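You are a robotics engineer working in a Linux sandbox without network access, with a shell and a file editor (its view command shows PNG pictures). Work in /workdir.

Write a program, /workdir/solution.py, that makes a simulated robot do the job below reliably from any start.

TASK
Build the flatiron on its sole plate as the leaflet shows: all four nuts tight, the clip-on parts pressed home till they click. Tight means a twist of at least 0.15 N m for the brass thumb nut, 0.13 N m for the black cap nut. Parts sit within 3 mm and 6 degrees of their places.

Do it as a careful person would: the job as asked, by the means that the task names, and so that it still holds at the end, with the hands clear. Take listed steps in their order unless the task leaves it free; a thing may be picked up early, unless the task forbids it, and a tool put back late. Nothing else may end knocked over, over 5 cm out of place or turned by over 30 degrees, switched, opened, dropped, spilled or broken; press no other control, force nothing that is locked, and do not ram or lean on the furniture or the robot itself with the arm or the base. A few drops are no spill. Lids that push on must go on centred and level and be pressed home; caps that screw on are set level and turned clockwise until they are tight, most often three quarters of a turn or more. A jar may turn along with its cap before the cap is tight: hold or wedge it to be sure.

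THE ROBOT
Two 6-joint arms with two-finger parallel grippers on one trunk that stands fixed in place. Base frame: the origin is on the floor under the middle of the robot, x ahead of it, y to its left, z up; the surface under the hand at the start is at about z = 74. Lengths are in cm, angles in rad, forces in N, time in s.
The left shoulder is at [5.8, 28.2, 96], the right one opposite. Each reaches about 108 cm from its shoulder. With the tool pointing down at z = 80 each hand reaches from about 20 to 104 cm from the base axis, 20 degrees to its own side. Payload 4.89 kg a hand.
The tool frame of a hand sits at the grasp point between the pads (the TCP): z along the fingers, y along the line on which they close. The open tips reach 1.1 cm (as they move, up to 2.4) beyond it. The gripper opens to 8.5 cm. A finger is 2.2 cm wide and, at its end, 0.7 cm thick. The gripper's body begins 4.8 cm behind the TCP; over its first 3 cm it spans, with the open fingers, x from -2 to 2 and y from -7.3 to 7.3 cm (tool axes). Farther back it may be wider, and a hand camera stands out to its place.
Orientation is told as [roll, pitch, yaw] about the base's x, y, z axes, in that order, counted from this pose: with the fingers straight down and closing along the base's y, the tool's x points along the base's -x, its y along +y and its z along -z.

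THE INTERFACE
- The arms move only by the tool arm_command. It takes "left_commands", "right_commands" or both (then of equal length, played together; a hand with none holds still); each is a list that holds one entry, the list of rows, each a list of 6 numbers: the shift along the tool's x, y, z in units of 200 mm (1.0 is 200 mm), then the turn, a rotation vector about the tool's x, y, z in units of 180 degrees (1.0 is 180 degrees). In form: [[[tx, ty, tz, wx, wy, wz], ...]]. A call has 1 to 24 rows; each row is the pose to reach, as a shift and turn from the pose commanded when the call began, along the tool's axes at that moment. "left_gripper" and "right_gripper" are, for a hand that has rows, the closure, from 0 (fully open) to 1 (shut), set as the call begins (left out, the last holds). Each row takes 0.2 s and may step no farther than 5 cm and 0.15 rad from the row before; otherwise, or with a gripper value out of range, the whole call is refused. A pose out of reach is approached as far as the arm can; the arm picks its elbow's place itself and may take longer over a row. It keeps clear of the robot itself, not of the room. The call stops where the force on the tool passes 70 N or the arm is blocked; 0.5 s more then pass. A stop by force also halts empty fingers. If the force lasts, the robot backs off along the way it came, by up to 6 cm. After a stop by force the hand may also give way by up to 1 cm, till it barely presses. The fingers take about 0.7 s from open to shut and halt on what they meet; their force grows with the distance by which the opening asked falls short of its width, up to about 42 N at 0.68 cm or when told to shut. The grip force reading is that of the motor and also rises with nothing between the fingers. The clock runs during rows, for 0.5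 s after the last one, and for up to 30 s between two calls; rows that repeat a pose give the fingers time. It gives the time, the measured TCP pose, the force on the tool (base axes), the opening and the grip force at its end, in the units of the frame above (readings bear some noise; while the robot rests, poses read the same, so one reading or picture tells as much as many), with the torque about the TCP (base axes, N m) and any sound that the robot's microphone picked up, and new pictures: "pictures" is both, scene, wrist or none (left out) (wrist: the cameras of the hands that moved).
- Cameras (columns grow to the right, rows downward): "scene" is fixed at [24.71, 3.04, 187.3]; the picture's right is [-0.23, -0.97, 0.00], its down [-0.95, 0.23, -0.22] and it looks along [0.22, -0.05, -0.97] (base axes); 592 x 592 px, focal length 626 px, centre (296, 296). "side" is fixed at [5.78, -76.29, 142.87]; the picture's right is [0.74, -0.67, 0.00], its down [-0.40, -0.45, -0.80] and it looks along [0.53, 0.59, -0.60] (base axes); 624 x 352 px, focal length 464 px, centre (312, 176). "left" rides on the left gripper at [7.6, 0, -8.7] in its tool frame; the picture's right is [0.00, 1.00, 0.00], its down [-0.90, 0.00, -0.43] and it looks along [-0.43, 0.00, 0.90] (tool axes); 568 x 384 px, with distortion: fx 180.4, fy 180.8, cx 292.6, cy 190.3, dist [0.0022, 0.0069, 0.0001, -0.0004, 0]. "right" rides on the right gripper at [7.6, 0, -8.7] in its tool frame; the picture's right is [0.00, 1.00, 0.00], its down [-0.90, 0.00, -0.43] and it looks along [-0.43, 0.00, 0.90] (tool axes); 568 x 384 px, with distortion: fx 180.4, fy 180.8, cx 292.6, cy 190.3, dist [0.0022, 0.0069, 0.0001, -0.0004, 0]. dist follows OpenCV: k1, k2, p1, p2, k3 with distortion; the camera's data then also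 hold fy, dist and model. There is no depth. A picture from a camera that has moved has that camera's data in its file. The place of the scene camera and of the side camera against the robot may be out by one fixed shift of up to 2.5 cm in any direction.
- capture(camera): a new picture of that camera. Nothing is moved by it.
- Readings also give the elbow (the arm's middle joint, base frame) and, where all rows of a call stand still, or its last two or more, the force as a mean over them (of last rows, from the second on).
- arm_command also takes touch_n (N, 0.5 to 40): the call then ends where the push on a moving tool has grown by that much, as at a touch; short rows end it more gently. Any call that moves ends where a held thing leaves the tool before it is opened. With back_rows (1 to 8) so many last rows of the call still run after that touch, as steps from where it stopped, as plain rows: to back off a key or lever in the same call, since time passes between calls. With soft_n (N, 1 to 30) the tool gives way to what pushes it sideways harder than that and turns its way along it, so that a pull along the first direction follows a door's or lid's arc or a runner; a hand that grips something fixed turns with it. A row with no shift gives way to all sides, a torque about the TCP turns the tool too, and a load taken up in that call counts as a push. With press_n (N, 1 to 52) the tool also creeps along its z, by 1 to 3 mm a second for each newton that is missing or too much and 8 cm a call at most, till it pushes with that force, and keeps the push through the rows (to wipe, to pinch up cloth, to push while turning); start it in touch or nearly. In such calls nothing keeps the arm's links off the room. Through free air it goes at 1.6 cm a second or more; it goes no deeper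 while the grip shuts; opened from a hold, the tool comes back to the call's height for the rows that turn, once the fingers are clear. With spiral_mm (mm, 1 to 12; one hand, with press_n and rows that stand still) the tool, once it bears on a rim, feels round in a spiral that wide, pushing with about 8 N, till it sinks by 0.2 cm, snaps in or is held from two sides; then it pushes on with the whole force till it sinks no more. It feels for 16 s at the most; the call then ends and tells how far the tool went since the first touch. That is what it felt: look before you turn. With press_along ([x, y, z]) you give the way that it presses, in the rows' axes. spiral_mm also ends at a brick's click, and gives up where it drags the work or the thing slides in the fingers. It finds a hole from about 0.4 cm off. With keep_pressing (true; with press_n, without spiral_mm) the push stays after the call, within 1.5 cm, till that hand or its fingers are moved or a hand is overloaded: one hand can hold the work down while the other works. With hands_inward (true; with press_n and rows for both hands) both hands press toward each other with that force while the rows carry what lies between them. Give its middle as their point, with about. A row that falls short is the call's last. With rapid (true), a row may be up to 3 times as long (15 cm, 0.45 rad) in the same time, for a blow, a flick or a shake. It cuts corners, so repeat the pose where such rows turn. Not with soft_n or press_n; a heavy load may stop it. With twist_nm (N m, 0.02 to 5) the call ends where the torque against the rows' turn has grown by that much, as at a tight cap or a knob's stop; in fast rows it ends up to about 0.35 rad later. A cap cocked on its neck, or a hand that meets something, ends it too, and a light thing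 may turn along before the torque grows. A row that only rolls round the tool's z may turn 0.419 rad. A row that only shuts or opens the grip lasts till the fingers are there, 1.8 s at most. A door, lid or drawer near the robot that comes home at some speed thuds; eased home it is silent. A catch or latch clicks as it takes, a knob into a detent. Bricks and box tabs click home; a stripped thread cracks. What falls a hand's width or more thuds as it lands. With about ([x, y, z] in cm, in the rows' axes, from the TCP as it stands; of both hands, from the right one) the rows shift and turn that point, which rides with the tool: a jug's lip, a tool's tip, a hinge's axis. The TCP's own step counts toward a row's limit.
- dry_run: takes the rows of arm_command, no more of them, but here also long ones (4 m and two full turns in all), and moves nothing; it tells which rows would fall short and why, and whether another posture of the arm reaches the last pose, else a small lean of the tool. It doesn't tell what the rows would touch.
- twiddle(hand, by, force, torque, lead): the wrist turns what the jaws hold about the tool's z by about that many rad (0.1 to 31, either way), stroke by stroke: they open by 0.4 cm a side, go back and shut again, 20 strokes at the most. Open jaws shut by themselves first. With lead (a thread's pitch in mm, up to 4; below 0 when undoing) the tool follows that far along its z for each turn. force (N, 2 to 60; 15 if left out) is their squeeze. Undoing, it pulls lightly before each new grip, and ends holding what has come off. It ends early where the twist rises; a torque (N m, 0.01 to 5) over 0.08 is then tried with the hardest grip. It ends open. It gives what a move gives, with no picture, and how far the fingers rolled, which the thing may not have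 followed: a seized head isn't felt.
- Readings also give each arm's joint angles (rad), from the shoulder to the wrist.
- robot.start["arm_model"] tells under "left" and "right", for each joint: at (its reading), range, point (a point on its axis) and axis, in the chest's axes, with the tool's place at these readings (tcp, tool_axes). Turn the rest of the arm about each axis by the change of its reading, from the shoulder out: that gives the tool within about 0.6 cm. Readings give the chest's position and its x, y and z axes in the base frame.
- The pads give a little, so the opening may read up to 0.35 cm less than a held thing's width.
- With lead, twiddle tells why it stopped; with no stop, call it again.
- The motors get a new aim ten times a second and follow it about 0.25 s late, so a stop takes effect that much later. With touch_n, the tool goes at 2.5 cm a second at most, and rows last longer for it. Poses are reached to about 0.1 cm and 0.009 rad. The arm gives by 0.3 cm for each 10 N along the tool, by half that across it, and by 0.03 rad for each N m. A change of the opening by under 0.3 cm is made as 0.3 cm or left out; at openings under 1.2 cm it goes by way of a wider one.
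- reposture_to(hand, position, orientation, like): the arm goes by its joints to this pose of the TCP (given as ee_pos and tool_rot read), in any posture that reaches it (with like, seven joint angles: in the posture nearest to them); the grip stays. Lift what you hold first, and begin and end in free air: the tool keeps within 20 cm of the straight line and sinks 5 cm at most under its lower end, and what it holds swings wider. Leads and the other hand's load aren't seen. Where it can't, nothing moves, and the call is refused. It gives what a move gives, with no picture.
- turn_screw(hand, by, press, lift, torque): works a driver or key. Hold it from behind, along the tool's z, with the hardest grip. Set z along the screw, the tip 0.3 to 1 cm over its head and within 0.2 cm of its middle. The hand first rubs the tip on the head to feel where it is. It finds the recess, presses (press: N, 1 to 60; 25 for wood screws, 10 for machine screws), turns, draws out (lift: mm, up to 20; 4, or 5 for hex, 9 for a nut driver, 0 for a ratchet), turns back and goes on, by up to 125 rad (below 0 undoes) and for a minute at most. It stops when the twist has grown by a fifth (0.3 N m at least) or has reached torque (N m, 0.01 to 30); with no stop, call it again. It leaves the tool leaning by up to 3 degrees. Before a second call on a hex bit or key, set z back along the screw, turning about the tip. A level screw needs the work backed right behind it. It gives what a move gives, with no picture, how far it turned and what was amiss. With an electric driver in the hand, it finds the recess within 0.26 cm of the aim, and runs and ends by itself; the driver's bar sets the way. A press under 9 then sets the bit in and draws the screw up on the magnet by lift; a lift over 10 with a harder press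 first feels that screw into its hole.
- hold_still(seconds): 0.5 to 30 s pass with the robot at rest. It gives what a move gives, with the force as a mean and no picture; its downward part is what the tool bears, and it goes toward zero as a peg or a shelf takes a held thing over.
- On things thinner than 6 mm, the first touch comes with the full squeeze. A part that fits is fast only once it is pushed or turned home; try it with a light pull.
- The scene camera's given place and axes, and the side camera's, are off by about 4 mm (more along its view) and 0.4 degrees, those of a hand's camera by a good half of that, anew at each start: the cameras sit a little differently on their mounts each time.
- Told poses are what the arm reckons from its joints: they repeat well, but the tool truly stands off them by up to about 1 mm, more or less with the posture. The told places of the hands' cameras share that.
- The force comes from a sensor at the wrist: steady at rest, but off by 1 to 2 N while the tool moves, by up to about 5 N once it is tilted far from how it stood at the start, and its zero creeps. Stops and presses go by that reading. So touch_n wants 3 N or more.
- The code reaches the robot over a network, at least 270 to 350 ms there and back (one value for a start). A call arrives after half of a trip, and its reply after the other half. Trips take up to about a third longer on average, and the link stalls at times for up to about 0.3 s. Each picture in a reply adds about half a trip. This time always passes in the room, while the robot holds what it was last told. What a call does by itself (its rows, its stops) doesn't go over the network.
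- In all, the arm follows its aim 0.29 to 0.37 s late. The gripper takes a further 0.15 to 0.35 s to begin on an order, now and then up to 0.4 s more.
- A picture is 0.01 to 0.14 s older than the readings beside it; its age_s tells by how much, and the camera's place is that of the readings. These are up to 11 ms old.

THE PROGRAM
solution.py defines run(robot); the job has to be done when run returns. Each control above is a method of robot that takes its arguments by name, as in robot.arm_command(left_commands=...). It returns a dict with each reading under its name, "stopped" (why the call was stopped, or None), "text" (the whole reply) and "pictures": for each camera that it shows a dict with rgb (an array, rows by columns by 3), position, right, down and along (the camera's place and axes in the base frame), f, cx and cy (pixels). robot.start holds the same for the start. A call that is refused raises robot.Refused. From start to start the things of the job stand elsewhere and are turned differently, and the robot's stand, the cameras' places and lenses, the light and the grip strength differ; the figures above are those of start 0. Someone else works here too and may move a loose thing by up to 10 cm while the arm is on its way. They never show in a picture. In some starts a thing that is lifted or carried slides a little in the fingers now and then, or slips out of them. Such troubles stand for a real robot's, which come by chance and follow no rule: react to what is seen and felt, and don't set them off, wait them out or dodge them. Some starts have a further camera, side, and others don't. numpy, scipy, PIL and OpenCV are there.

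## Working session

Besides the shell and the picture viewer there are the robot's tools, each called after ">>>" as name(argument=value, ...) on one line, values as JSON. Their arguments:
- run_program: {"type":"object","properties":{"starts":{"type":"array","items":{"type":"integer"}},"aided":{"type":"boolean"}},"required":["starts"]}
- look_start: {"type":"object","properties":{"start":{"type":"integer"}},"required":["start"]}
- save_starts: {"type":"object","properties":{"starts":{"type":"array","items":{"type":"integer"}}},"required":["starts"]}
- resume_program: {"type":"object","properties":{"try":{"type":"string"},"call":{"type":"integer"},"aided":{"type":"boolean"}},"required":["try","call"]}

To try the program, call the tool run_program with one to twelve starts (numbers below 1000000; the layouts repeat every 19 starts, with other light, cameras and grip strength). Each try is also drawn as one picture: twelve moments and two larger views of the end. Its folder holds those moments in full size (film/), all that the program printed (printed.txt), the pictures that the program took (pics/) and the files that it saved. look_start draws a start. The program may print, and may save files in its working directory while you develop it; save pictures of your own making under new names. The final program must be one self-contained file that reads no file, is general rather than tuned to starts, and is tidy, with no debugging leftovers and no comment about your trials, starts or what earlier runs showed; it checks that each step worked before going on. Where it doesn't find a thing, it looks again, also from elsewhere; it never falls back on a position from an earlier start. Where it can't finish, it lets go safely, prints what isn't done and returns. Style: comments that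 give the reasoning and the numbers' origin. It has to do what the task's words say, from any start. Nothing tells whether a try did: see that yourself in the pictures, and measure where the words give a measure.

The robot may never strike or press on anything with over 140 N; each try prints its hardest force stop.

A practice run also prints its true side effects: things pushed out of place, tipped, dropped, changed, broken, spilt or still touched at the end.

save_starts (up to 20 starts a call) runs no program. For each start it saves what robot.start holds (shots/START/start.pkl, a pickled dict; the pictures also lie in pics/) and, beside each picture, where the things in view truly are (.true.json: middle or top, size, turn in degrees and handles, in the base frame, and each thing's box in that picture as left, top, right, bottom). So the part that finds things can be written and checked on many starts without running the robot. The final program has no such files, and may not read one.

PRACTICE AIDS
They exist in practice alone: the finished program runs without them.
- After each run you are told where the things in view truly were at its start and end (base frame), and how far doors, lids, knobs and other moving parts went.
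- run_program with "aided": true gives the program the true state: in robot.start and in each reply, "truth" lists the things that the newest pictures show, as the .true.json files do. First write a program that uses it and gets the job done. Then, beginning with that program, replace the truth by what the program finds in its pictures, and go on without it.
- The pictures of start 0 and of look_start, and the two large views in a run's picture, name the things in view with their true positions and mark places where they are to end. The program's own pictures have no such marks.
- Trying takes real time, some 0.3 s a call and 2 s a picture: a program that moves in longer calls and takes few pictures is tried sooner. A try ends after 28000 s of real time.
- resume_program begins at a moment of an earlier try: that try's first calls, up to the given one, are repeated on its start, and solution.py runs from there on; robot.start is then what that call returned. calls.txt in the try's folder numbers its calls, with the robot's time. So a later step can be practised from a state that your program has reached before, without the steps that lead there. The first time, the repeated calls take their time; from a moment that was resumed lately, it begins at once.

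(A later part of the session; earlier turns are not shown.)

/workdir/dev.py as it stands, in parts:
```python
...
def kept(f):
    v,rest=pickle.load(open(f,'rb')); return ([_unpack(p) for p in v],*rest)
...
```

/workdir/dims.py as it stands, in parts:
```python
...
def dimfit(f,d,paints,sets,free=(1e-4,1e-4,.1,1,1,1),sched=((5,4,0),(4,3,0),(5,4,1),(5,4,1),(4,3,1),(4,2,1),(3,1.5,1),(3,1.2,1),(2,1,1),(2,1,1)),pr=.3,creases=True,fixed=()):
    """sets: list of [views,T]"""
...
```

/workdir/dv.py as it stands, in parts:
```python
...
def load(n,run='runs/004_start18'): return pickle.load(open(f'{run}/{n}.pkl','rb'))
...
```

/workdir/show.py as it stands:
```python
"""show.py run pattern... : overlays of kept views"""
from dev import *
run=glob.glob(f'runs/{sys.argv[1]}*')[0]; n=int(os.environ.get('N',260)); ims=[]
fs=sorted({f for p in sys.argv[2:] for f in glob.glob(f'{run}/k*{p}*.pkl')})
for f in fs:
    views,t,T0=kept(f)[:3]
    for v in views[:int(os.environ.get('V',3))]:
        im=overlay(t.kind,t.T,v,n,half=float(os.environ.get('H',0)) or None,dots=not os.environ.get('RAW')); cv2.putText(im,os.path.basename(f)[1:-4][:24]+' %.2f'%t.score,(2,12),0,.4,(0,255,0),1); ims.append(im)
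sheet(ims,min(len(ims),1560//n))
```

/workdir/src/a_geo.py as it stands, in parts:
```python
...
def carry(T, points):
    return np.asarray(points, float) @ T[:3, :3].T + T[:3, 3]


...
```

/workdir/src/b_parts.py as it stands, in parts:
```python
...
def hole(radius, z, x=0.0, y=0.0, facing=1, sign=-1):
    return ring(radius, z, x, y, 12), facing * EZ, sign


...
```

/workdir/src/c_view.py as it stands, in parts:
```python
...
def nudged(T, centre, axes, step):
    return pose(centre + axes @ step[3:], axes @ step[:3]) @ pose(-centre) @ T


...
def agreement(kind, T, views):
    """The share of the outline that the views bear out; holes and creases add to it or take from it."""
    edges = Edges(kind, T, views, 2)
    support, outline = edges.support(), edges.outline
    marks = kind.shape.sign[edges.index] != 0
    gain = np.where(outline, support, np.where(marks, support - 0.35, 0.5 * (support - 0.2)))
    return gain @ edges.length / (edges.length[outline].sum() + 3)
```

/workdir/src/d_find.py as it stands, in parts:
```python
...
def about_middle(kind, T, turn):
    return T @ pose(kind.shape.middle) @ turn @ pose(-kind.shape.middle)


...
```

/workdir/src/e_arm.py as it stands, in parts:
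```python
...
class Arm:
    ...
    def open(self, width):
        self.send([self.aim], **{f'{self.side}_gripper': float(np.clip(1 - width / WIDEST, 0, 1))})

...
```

>>> run_program(starts=[20], aided=true)

```text
start 20: the program ran to its end; ended at 864 s after 298 calls; force stops 0; side effects: none; picture: runs/016_start20/film.png
truly, at the start (base frame, cm): heating element middle [45.0, 26.3, 76.0], turned -90.0 degrees; insulating plate middle [55.5, 26.3, 76.0], turned -90.0 degrees; pressure plate middle [57.3, 15.3, 75.5], turned 54.0 degrees; steel cover middle [69.8, -27.4, 76.6], turned 92.0 degrees; handle deck middle [53.8, -32.4, 76.1], turned -90.0 degrees; brass thumb nut middle [48.3, -0.3, 75.4], turned 177.0 degrees; brass thumb nut middle [41.5, -4.0, 75.4], turned -115.0 degrees; thermal fuse middle [45.5, -0.5, 76.1], turned -90.0 degrees; terminal block middle [41.0, 10.9, 75.4], turned 161.0 degrees; thermostat middle [46.8, -16.3, 75.8], turned 177.0 degrees; black cap nut middle [70.0, 18.2, 75.7], turned 108.0 degrees; black cap nut middle [65.4, -10.4, 75.7], turned 93.0 degrees; heat dial middle [47.6, -7.0, 75.5], turned -16.0 degrees; iron handle middle [38.4, -34.4, 76.3], turned 87.0 degrees; heel rest middle [71.5, -11.1, 75.6], turned 169.0 degrees; cord guard middle [53.1, -16.8, 75.6], turned -77.0 degrees
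truly, at the end (base frame, cm): heating element middle [57.4, -2.6, 75.8], turned -90.0 degrees; insulating plate middle [57.4, -2.6, 76.2], turned -91.0 degrees; pressure plate middle [57.4, -2.6, 77.0], turned -91.0 degrees; steel cover middle [69.8, -27.4, 76.6], turned 92.0 degrees; handle deck middle [53.8, -32.4, 76.1], turned -90.0 degrees; brass thumb nut middle [57.4, -7.0, 77.5], turned 143.0 degrees; brass thumb nut middle [57.5, 1.8, 77.5], turned -146.0 degrees; thermal fuse middle [45.5, -0.5, 76.1], turned -90.0 degrees; terminal block middle [42.5, 11.6, 75.4], turned -39.0 degrees; thermostat middle [46.8, -16.3, 75.8], turned 177.0 degrees; black cap nut middle [70.0, 18.2, 75.7], turned 108.0 degrees; black cap nut middle [65.4, -10.4, 75.7], turned 93.0 degrees; heat dial middle [47.6, -7.0, 75.5], turned -16.0 degrees; iron handle middle [38.4, -34.4, 76.3], turned 87.0 degrees; heel rest middle [71.5, -11.1, 75.6], turned 170.0 degrees; cord guard middle [53.3, -16.7, 75.6], turned -6.0 degrees
crash
```

```bash
cd /workdir && cat > lg.sh <<'E'
#!/bin/bash
# lg.sh RUN [from-line]: compact log
cat runs/$1*/log.txt | grep -v "_gripper': " | sed -E "s/stopped in row ([0-9]+) \([a-z]+ hand\): the force on the tool changed by as much as was asked[^|]*/TOUCH row \1/; s/'press_along': \[[^]]*\]//; s/arm_command //; s/'hand': '[a-z]+', //; s/^ +/  /" | tail -n +${2:-1} | cut -c1-${W:-330}
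E
chmod +x lg.sh; ./lg.sh 016
```

```text
[26 46s] survey 0.290 [56.045 -3.355] [('heating element', 0.96), ('insulating plate', 0.98), ('pressure plate', 0.8), ('deck', 0.98), ('handle', 0.6), ('cover', 0.54)]
[43 79s] calibrated right deck [-0.088  0.22  -0.069] [ 0.002 -0.001 -0.004] [1.064 1.038 1.057 1.08  1.111 1.062 1.095 1.14 ]
[62 111s] calibrated left insulating plate [-0.24  -0.05  -0.323] [ 0.003  0.006 -0.   ] [0.997 1.009 1.034 1.043 1.035 0.997 1.114 1.041]
[62 111s] survey 0.582 [56.008 -3.437] [('heating element', 0.92), ('insulating plate', 0.91), ('pressure plate', 0.76), ('deck', 1.0), ('cover', 0.55), ('handle', 0.59), ('brass nut', 0.96), ('brass nut', 0.97), ('terminal block', 0.72), ('fuse', 0.75), ('thermostat', 0.78), ('cap nut', 0.72), ('cap nut', 0.69), ('dial', 1.09),
[69 137s] inspect heating element 0.888 was 0.916 moved 0.069 [45.021 26.356 76.003] tilt 0.000
[72 142s] hover heating element 0.869 [ 0.017 -0.032  0.   ]
  [73 145s] {'touch_n': 5.0} -> [45.08, 28.71, 77.24] w=7.44 F=[0.3, -0.1, 0.6] M=[0.0, 0.04, 0.01] 
[76 150s] held heating element 0.611 0.688 shift [-0.047 -0.004  0.027] turn [ 0.003 -0.008  0.002]
[80 158s] parent sole plate 0.914 [57.538 -2.712 75.661] [ 0.081 -0.126  0.061] -1.567
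[82 162s] held heating element 0.697 0.774 shift [-0.035 -0.002  0.017] turn [0.003 0.002 0.001]
  [86 171s] {'touch_n': 5.0} -> [57.55, -0.28, 77.53] w=6.0 F=[0.2, -0.4, 0.8] M=[0.0, 0.03, 0.03] TOUCH row 23
[86 171s] lowered [0.034 0.005 0.36 ] [ 0.2 -0.4  0.8]
[92 181s] PLACED heating element 0.637 [-0.031  0.027 -0.057] [0.016 0.002 0.004]
[98 190s] inspect insulating plate 0.973 was 0.913 moved 0.022 [55.514 26.339 76.016] tilt 0.000
[101 195s] hover insulating plate 0.986 [ 0.015  0.008 -0.   ]
  [102 198s] {'touch_n': 5.0} -> [55.63, 28.73, 77.24] w=7.44 F=[0.0, -0.1, 0.3] M=[0.0, -0.01, 0.02] 
[105 203s] held insulating plate 0.791 0.852 shift [-0.02  -0.005 -0.012] turn [-0.001  0.001 -0.001]
[109 211s] parent sole plate 0.913 [57.512 -2.699 75.631] [-0.027  0.013 -0.03 ] -1.567
[111 215s] held insulating plate 0.788 0.827 shift [-0.033 -0.008 -0.004] turn [-0.003  0.005 -0.   ]
  [115 225s] {'touch_n': 5.0} -> [57.52, -0.25, 77.84] w=6.0 F=[0.4, -0.4, 1.7] M=[0.03, 0.06, 0.02] TOUCH row 24
[115 225s] lowered [-0.009  0.002  0.37 ] [ 0.4 -0.4  1.7]
[121 234s] PLACED insulating plate 0.630 [-0.069  0.005 -0.034] [ 0.012 -0.002 -0.001]
[127 244s] inspect pressure plate 0.748 was 0.763 moved 0.031 [57.336 15.27  75.522] tilt 0.000
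[130 249s] hover pressure plate 0.831 [ 0.015  0.004 -0.   ]
  [131 252s] {'touch_n': 5.0} -> [55.99, 13.38, 76.89] w=7.44 F=[0.3, -0.6, 0.7] M=[0.06, 0.04, 0.04] 
[134 257s] held pressure plate 0.678 0.743 shift [-0.029  0.009  0.027] turn [ 0.003 -0.002 -0.004]
[139 271s] parent sole plate 0.903 [57.527 -2.717 75.633] [ 0.015 -0.019  0.003] -1.566
[141 275s] held pressure plate 0.776 0.769 shift [0.008 0.    0.012] turn [ 0.002 -0.002  0.   ]
  [145 284s] {'touch_n': 5.0} -> [57.47, -0.33, 78.43] w=6.0 F=[-0.1, -0.5, 1.7] M=[0.18, 0.12, 0.02] 
[145 284s] lowered [-0.028  0.032 -0.018] [-0.1 -0.5  1.7]
[151 295s] PLACED pressure plate 0.525 [-0.1   -0.062 -0.046] [ 0.02  -0.001 -0.003]
[157 304s] inspect brass nut 0.950 was 0.967 moved 0.037 [48.321 -0.282 75.48 ] tilt 0.000
[160 310s] hover brass nut 1.095 [ 0.005 -0.014 -0.   ]
  [161 313s] {'touch_n': 5.0} -> [48.32, -0.27, 77.63] w=3.56 F=[0.3, -0.1, 0.8] M=[-0.01, 0.05, 0.01] 
[164 318s] held brass nut 1.172 1.183 shift [-0.003  0.002  0.008] turn [ 0.001  0.002 -0.   ]
[168 326s] parent sole plate 0.790 [57.515 -2.705 75.615] [-0.012  0.013 -0.018] -1.569
[170 330s] held brass nut 1.198 1.210 shift [ 0.     0.002 -0.014] turn [-0.    -0.007 -0.   ]
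  [174 338s] {'touch_n': 5.0} -> [57.55, -7.15, 80.88] w=2.16 F=[0.0, -0.3, -0.2] M=[0.01, 0.0, 0.0] TOUCH row 21
[174 338s] lowered [ 0.036 -0.047  1.151] [ 0.  -0.3 -0.2]
  [175 346s] {'press_n': 12, , 'spiral_mm': 3} -> [57.42, -7.03, 80.17] w=2.16 F=[0.9, -0.8, 1.1] M=[0.02, 0.0, -0.02] the left tool went since the first touch: [-0.18, 0.11, -0.01] | stopped in row 15 (left hand): it sank and bears again, or is held from two sides; the commanded pose is now the measured one
[175 346s] spiralled [-0.073  0.06   0.441] [ 0.9 -0.8  1.1]
  [180 394s] twiddle {'by': 12.0, 'lead': 0.8, 'torque': 0.22499999999999998} -> [57.44, -7.06, 80.02] w=3.24 F=[0.0, -0.2, 0.7] M=[0.0, 0.01, -0.02] fingers rolled: 12.008 | strokes: 5
  [185 446s] twiddle {'by': 12.0, 'lead': 0.8, 'torque': 0.22499999999999998} -> [57.36, -7.06, 80.1] w=3.24 F=[-0.2, -0.8, 0.5] M=[0.11, -0.03, -0.01] fingers rolled: 12.008 | strokes: 5
  [190 496s] twiddle {'by': 12.0, 'lead': 0.8, 'torque': 0.22499999999999998} -> [57.44, -7.03, 80.01] w=3.28 F=[-0.1, -0.9, 0.7] M=[0.11, -0.02, 0.0] fingers rolled: 12.008 | strokes: 5
  [195 523s] twiddle {'by': 12.0, 'lead': 0.8, 'torque': 0.22499999999999998} -> [57.41, -7.1, 80.16] w=3.24 F=[0.2, -0.2, 0.2] M=[0.0, 0.04, 0.0] fingers rolled: 1.99 | strokes: 3 | stopped: the twist at the wrist rose to the torque asked for
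[201 534s] PLACED brass nut 0.813 [-0.078 -0.087 -0.007] [-0.    -0.006  0.407]
[208 547s] inspect brass nut 0.925 was 0.957 moved 0.038 [41.523 -3.984 75.449] tilt 0.000
[211 553s] hover brass nut 0.954 [-0.009  0.015 -0.   ]
  [212 556s] {'touch_n': 5.0} -> [41.42, -4.09, 77.49] w=3.56 F=[-0.2, 0.2, 1.0] M=[-0.01, -0.03, 0.01] 
[215 561s] held brass nut 0.936 0.972 shift [-0.013  0.011  0.012] turn [ 0.001  0.    -0.   ]
[219 570s] parent sole plate 0.813 [57.443 -2.687 75.579] [-0.072  0.017 -0.036] -1.578
[221 574s] held brass nut 1.111 1.121 shift [-0.018  0.004  0.029] turn [ 0.001 -0.007  0.   ]
  [225 582s] {'touch_n': 5.0} -> [57.25, 1.62, 80.81] w=2.12 F=[-0.3, -0.3, 1.2] M=[0.06, -0.04, 0.0] TOUCH row 19
[225 582s] lowered [-0.08  -0.004  1.188] [-0.3 -0.3  1.2]
  [226 585s] {'press_n': 12, , 'spiral_mm': 3} -> [57.28, 1.68, 80.05] w=2.04 F=[0.1, 0.9, 1.7] M=[-0.06, -0.06, 0.04] the right tool went since the first touch: [0.02, 0.03, -0.78] | stopped in row 11 (right hand): it sank and bears again, or is held from two sides; the commanded pose is now the measured one
[226 585s] spiralled [-0.035  0.065  0.429] [0.1 0.9 1.7]
  [231 633s] twiddle {'by': 12.0, 'lead': 0.8, 'torque': 0.22499999999999998} -> [57.43, 1.78, 79.97] w=3.16 F=[-0.1, -0.2, 0.3] M=[0.04, -0.02, 0.0] fingers rolled: 12.008 | strokes: 5
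  [236 684s] twiddle {'by': 12.0, 'lead': 0.8, 'torque': 0.22499999999999998} -> [57.41, 1.79, 80.08] w=3.24 F=[-0.1, 0.3, 0.2] M=[-0.02, -0.02, -0.01] fingers rolled: 12.008 | strokes: 5
  [241 734s] twiddle {'by': 12.0, 'lead': 0.8, 'torque': 0.22499999999999998} -> [57.45, 1.86, 80.0] w=3.28 F=[0.0, -0.4, 0.6] M=[0.07, 0.01, 0.01] fingers rolled: 12.008 | strokes: 5
  [246 761s] twiddle {'by': 12.0, 'lead': 0.8, 'torque': 0.22499999999999998} -> [57.47, 1.82, 80.15] w=3.24 F=[-0.2, 0.0, -0.1] M=[0.0, -0.03, 0.0] fingers rolled: 1.99 | strokes: 3 | stopped: the twist at the wrist rose to the torque asked for
[252 771s] PLACED brass nut 0.760 [-0.089  0.052 -0.004] [-0.005 -0.011  0.139]
[259 784s] inspect terminal block 0.772 was 0.724 moved 0.084 [41.052 10.918 75.48 ] tilt 94.676
[263 792s] hover terminal block 0.359 [-0.071 -0.021 -0.   ]
  [264 795s] {'touch_n': 5.0} -> [39.68, 11.39, 77.31] w=4.84 F=[0.8, 0.0, -0.2] M=[-0.05, 0.11, -0.03] 
[267 800s] held terminal block 0.418 0.779 shift [-0.01   0.001  0.052] turn [0.001 0.106 0.   ]
  [269 809s] {'touch_n': 5.0} -> [44.49, 11.61, 77.4] w=3.4 F=[0.5, -0.8, 3.7] M=[0.07, -0.09, -0.1] 
[277 821s] inspect terminal block 0.844 was 0.772 moved 0.400 [42.994 11.632 75.619] tilt 175.689
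[280 827s] hover terminal block 0.604 [ 0.047 -0.033 -0.   ]
  [281 830s] {'touch_n': 5.0} -> [44.01, 11.68, 77.06] w=4.76 F=[1.3, -1.9, 2.8] M=[0.12, -0.22, -0.26] 
[284 835s] held terminal block 0.252 0.593 shift [-0.255  0.002  0.169] turn [-0.003 -0.094  0.004]
  [286 843s] {'touch_n': 5.0} -> [41.86, 11.61, 77.32] w=3.4 F=[0.1, -0.3, 0.8] M=[0.02, 0.01, 0.0] 
[294 856s] inspect terminal block 0.716 was 0.844 moved 0.502 [42.526 11.634 75.471] tilt 93.660
  [298 864s] {} -> [37.63, 11.94, 82.57] w=4.76 F=[0.5, 0.2, -0.6] M=[-0.1, 0.04, -0.04] left hand out of reach, approached as far as the arm can: row 4 (row 4: the arm would meet the robot's body; short by 0.2 cm and 0.105 rad)
[298 864s] CRASH Traceback (most recent call last):
  File "/workdir/dev.py", line 48, in run
  try: f(Proxy(robot))
  ~^^^^^^^^^^^^^^
  File "solution.py", line 7, in run
  for step in j.steps: j.do(step)
  ~~~~^^^^^^
  File "/workdir/src/h_task.py", line 221, in do
  plan = self.fetch(step)
  File "/workdir/src/h_task.py", line 128, in fetch
  self.pick(arm, thing, plan.pick)
  ~~~~~~~~~^^^^^^^^^^^^^^^^^^^^^^^
  File "/workdir/src/h_task.py", line 56, in pick
  arm.travel(station.tool @ pose(-3.5 * EZ), bench.ground())
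  ~~~~~~~~~~^^^^^^^^^^^^^^^^^^^^^^^^^^^^^^^^^^^^^^^^^^^^^^^^
  File "/workdir/src/e_arm.py", line 199, in travel
  self.follow(up + across[1:] + [path[-1]] + down + [goal], rapid=not self.held)
  ~~~~~~~~~~~^^^^^^^^^^^^^^^^^^^^^^^^^^^^^^^^^^^^^^^^^^^^^^^^^^^^^^^^^^^^^^^^^^^
  File "/workdir/src/e_arm.py", line 137, in follow
  raise Trouble(f'the {self.side} arm fell short')
dev.Trouble: the left arm fell short
```

```bash
cd /workdir; N=250 python show.py 016 inspect_term hover_term held_term && cp v/a.png v/b.png; RAW=1 N=250 python show.py 016 inspect_term hover_term held_term; python -c "
import cv2,numpy as np
cv2.imwrite('v/a.png',np.vstack([cv2.imread('v/a.png'),cv2.imread('v/b.png')]))"
```

```text
(no output)
```

View /workdir/v/a.png

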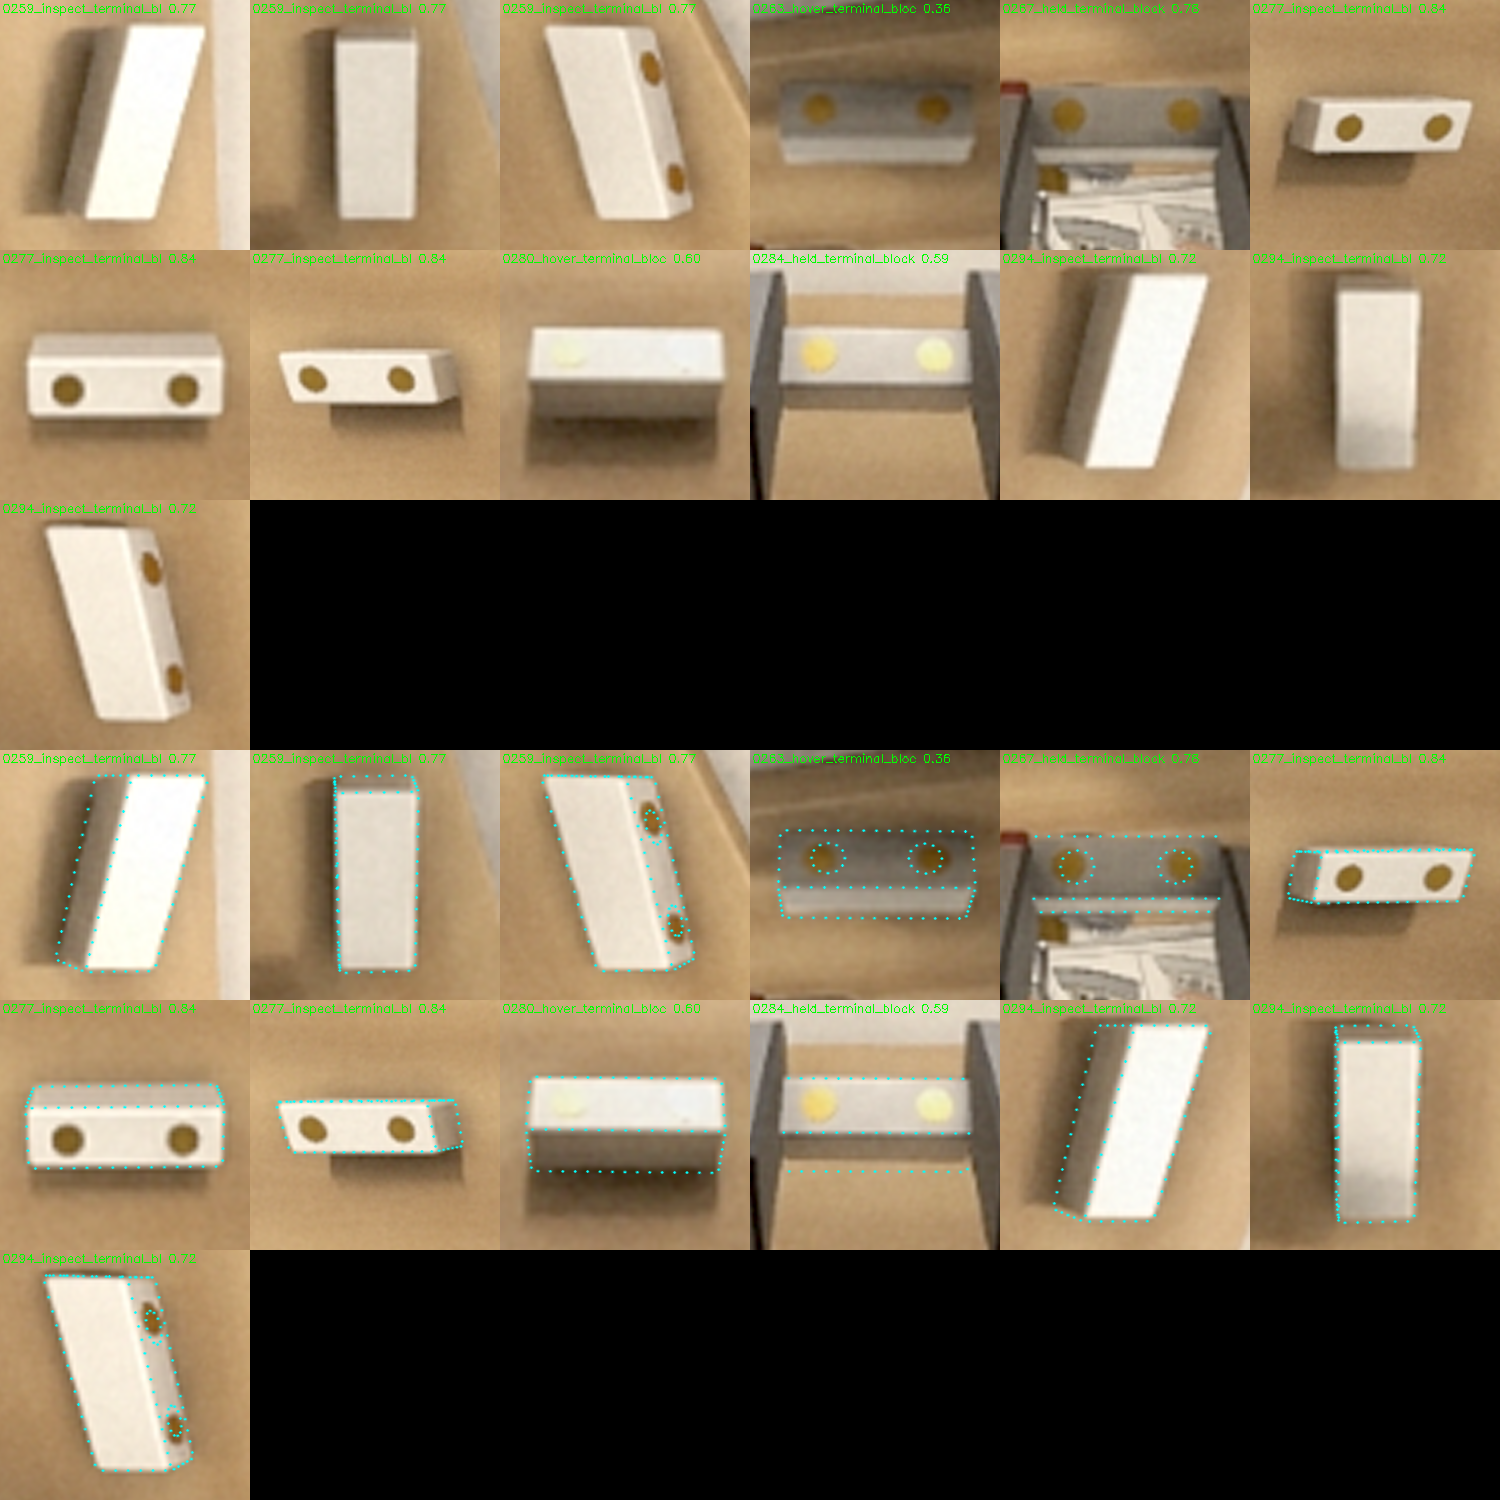

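```bash
cd /workdir && cat > t21.py <<'E'
from dims import *
sets=[]
for f in sorted(glob.glob('runs/016*/k*inspect_term*')):
    vs,t,T0=kept(f); T=t.T
    if T[2,2]<-.5: T=about_middle(TERMINAL,T,UPSIDE_DOWN)
    h=glob.glob(f.split('k0')[0]+'k0%03d_hover_term*'%(int(f.split('k0')[1][:3])+3))+glob.glob(f.split('k0')[0]+'k0%03d_hover_term*'%(int(f.split('k0')[1][:3])+4))
    if h: vs+=kept(h[0])[0]
    up=T[2,:3]; ax=np.eye(3)[np.abs(up).argmax()]*np.sign(up[np.abs(up).argmax()]); u=T[:3,:3]@ax
    T=nudged(T,carry(T,TERMINAL.shape.middle),np.eye(3),np.r_[np.cross(u,EZ),0,0,0]); sets.append([vs,T])
f=lambda d:([box((-d['a'],d['a']),(-d['b'],d['b']),(0,d['h']))],[hole(d['r'],d['h']+.02,y=y) for y in(-d['s'],d['s'])])
K=dimfit(f,dict(a=.53,b=1.7,h=1.4,r=.27,s=1.02),['china'],sets)
for v,T in sets: print(carry(T,K.shape.corners)[:,2].min(),agreement(K,T,v))
E
python t21.py; python - <<'E'
import json,glob
d=json.load(open(glob.glob('/workdir/shots/1/**/*scene*.true.json',recursive=True)[0])); d=d if isinstance(d,list) else d.get('things',d)
for e in d: print(e['name'],e['size'],e.get('foot_top_z'))
E
```

```text
a=0.516 b=1.679 h=1.357 r=0.296 s=1.001
rms [0.21 0.23 0.21]
74.94235810856566 0.7867603035640189
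74.92220838506034 0.8683079478486057
74.97549335535842 0.7903476838946845
heating element [15.2, 6.0, 0.4] [75.8, 76.2]
insulating plate [15.2, 6.0, 0.4] [75.8, 76.2]
pressure plate [15.2, 6.0, 1.2] [74.9, 76.1]
steel cover [19.6, 9.7, 3.5] [74.9, 78.4]
handle deck [17.4, 6.0, 0.7] [75.8, 76.5]
brass thumb nut [2.2, 2.2, 1.1] [74.9, 76.0]
brass thumb nut [2.2, 2.2, 1.1] [74.9, 76.0]
thermal fuse [2.6, 0.9, 0.9] [75.7, 76.6]
terminal block [1.1, 3.4, 1.4] [74.9, 76.0]
thermostat [2.6, 1.8, 3.8] [74.9, 76.7]
black cap nut [1.9, 1.9, 1.6] [74.9, 76.5]
black cap nut [1.9, 1.9, 1.6] [74.9, 76.5]
heat dial [4.0, 4.0, 1.3] [74.9, 76.2]
iron handle [16.9, 2.8, 6.8] [74.9, 77.7]
heel rest [1.4, 5.4, 3.6] [74.9, 76.3]
cord guard [1.6, 1.6, 3.6] [74.6, 76.6]
```

```bash
cd /workdir && cat t8.py data.py | cut -c1-260
```

```text
from data import *
from multiprocessing import Pool
SV=pickle.load(open('sv.pkl','rb'))
KK={k.name:k for k in KN.values()}
def job(k):
    truth,close=close_data(k); f=fuse_of(truth); B=pose((f[0]+10.5,f[1]-2.95,BOARD_TOP)); G=Ground(B); out=[]
    things=[Thing(KK[r[0]],r[4]) for r in SV[k][1]]
    for t,h,vs in close:
        K=KN[t['name']]; views=[hview(r,h) for r in vs]; t0=time.process_time()
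        tt=[x for r in vs[-1:] for x in r['truth'] if x['name']==t['name']]
        tt=min(tt,key=lambda x:norm(np.subtract(x['centre'],t['centre']))) if tt else t
        me=min([x for x in things if x.kind is K],key=lambda x:norm(x.centre-t['centre']))
        known=[x.screen for x in things if x is not me]+[(SOLE.shape,B@SOLE_ON_BOARD)]
        c=locate(K,views,np.array(tt['centre'][:2]),(2,2),G,[],1)
        if not c: out.append((k,K.name,None,tt)); continue
        x=c[0]; per=[agreement(K,x.T,[v]) for v in views]
        cl=carry(x.T,K.shape.corners); cen=(cl.min(0)+cl.max(0))/2
        out.append((k,K.name,x.T,tt,x.score,per,cen-tt['centre'],time.process_time()-t0,h,len(out)))
    return out
if __name__=='__main__':
    R=sum(Pool(2).map(job,range(19)),[]); pickle.dump(R,open('cl.pkl','wb'))
    for K in KK:
        g=[r for r in R if r[1]==K and r[2] is not None]; q=lambda a,p=[0,15,50]: np.percentile(a,p).round(2)
        if g: print(f'{K:17}',len(g),'d',q([norm(r[6]) for r in g],[50,90,100]),'score',q([r[4] for r in g]),'minview',q([min(r[5]) for r in g]),'t',q([r[7] for r in g],[50,100]))
    for r in R:
        if r[2] is None: print('none',r[0],r[1],r[3]['centre']); continue
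        tilt=np.degrees(np.arccos(r[2][2,2]))
        if norm(r[6])>.6 or r[4]<.6 or ('tilt' in r[3] and abs(tilt-r[3]['tilt'])>10): print(r[0],r[9],r[1],r[6],round(r[4],2),np.round(r[5],2),round(tilt),r[3].get('tilt'))
import os; os.environ['OMP_NUM_THREADS']=os.environ['OPENBLAS_NUM_THREADS']='1'
from dev import *
cv2.setNumThreads(1)
np.set_printoptions(precision=3,suppress=True,linewidth=170)
def RUN(k): return f'/workdir/runs/007_start{k}' if k<12 else f'/workdir/runs/008_start{k}'
def survey_data(k): return pickle.load(open(RUN(k)+'/survey.pkl','rb'))
def close_data(k): return pickle.load(open(RUN(k)+'/close.pkl','rb'))
def told(p): return pose(p['position'],Rotation.from_matrix(np.c_[p['right'],p['down'],p['along']]).as_matrix())
def fuse_of(truth): return np.array([t['centre'] for t in truth if t['name']=='thermal fuse'][0])
MOUNT0=pose((7.577,0,-8.687),Rotation.from_matrix(np.array([[0,1,0],[-.9028,0,-.43],[-.43,0,.9028]]).T).as_matrix())
GR=Shape([box((-1.2,1.2),(s*4.2,s*7.5)[::s],(-7,1.15)) for s in (1,-1)]+[box((-2.2,2.2),(-7.5,7.5),(-12,-3.5))])
KN={'heating element':HEATER,'insulating plate':INSULATOR,'pressure plate':PRESSURE_PLATE,'steel cover':COVER,'handle deck':DECK,'brass thumb nut':BRASS_NUT,'thermal fuse':FUSE,'terminal block':TERMINAL,'thermostat':THERMOSTAT,'black cap nut':CAP_NUT,'heat dia
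def hview(r,h):
    p=r['pictures'][h]; tool=pose(r[h+'_ee_pos'],Rotation.from_euler('xyz',r[h+'_tool_rot']).as_matrix()@np.diag([-1.,1,-1]))
    return View(p,told(p),[(GR,tool)])
```

```bash
cd /workdir; ls; wc -l src/*.py dev.py
```

```text
X18.pkl
__pycache__
calib2.py
calib3.py
calib_dims.py
cl.pkl
collector.py
data.py
dev.py
dims.py
dv.py
gt.pkl
lg.sh
mot.py
ov.py
pics
runs
shots
show.py
soleT.pkl
solution.py
src
start0
sv.pkl
sv2.pkl
t1.py
t10.py
t11.py
t12.py
t13.py
t14.py
t15.py
t16.py
t17.py
t18.py
t19.py
t2.py
t20.py
t21.py
t3.py
t4.py
t5.py
t6.py
t7.py
t8.py
t9.py
up.py
v
  184 src/a_geo.py
  157 src/b_parts.py
  243 src/c_view.py
  302 src/d_find.py
  210 src/e_arm.py
  181 src/f_bench.py
  155 src/g_plan.py
  243 src/h_task.py
   62 dev.py
 1737 total
```

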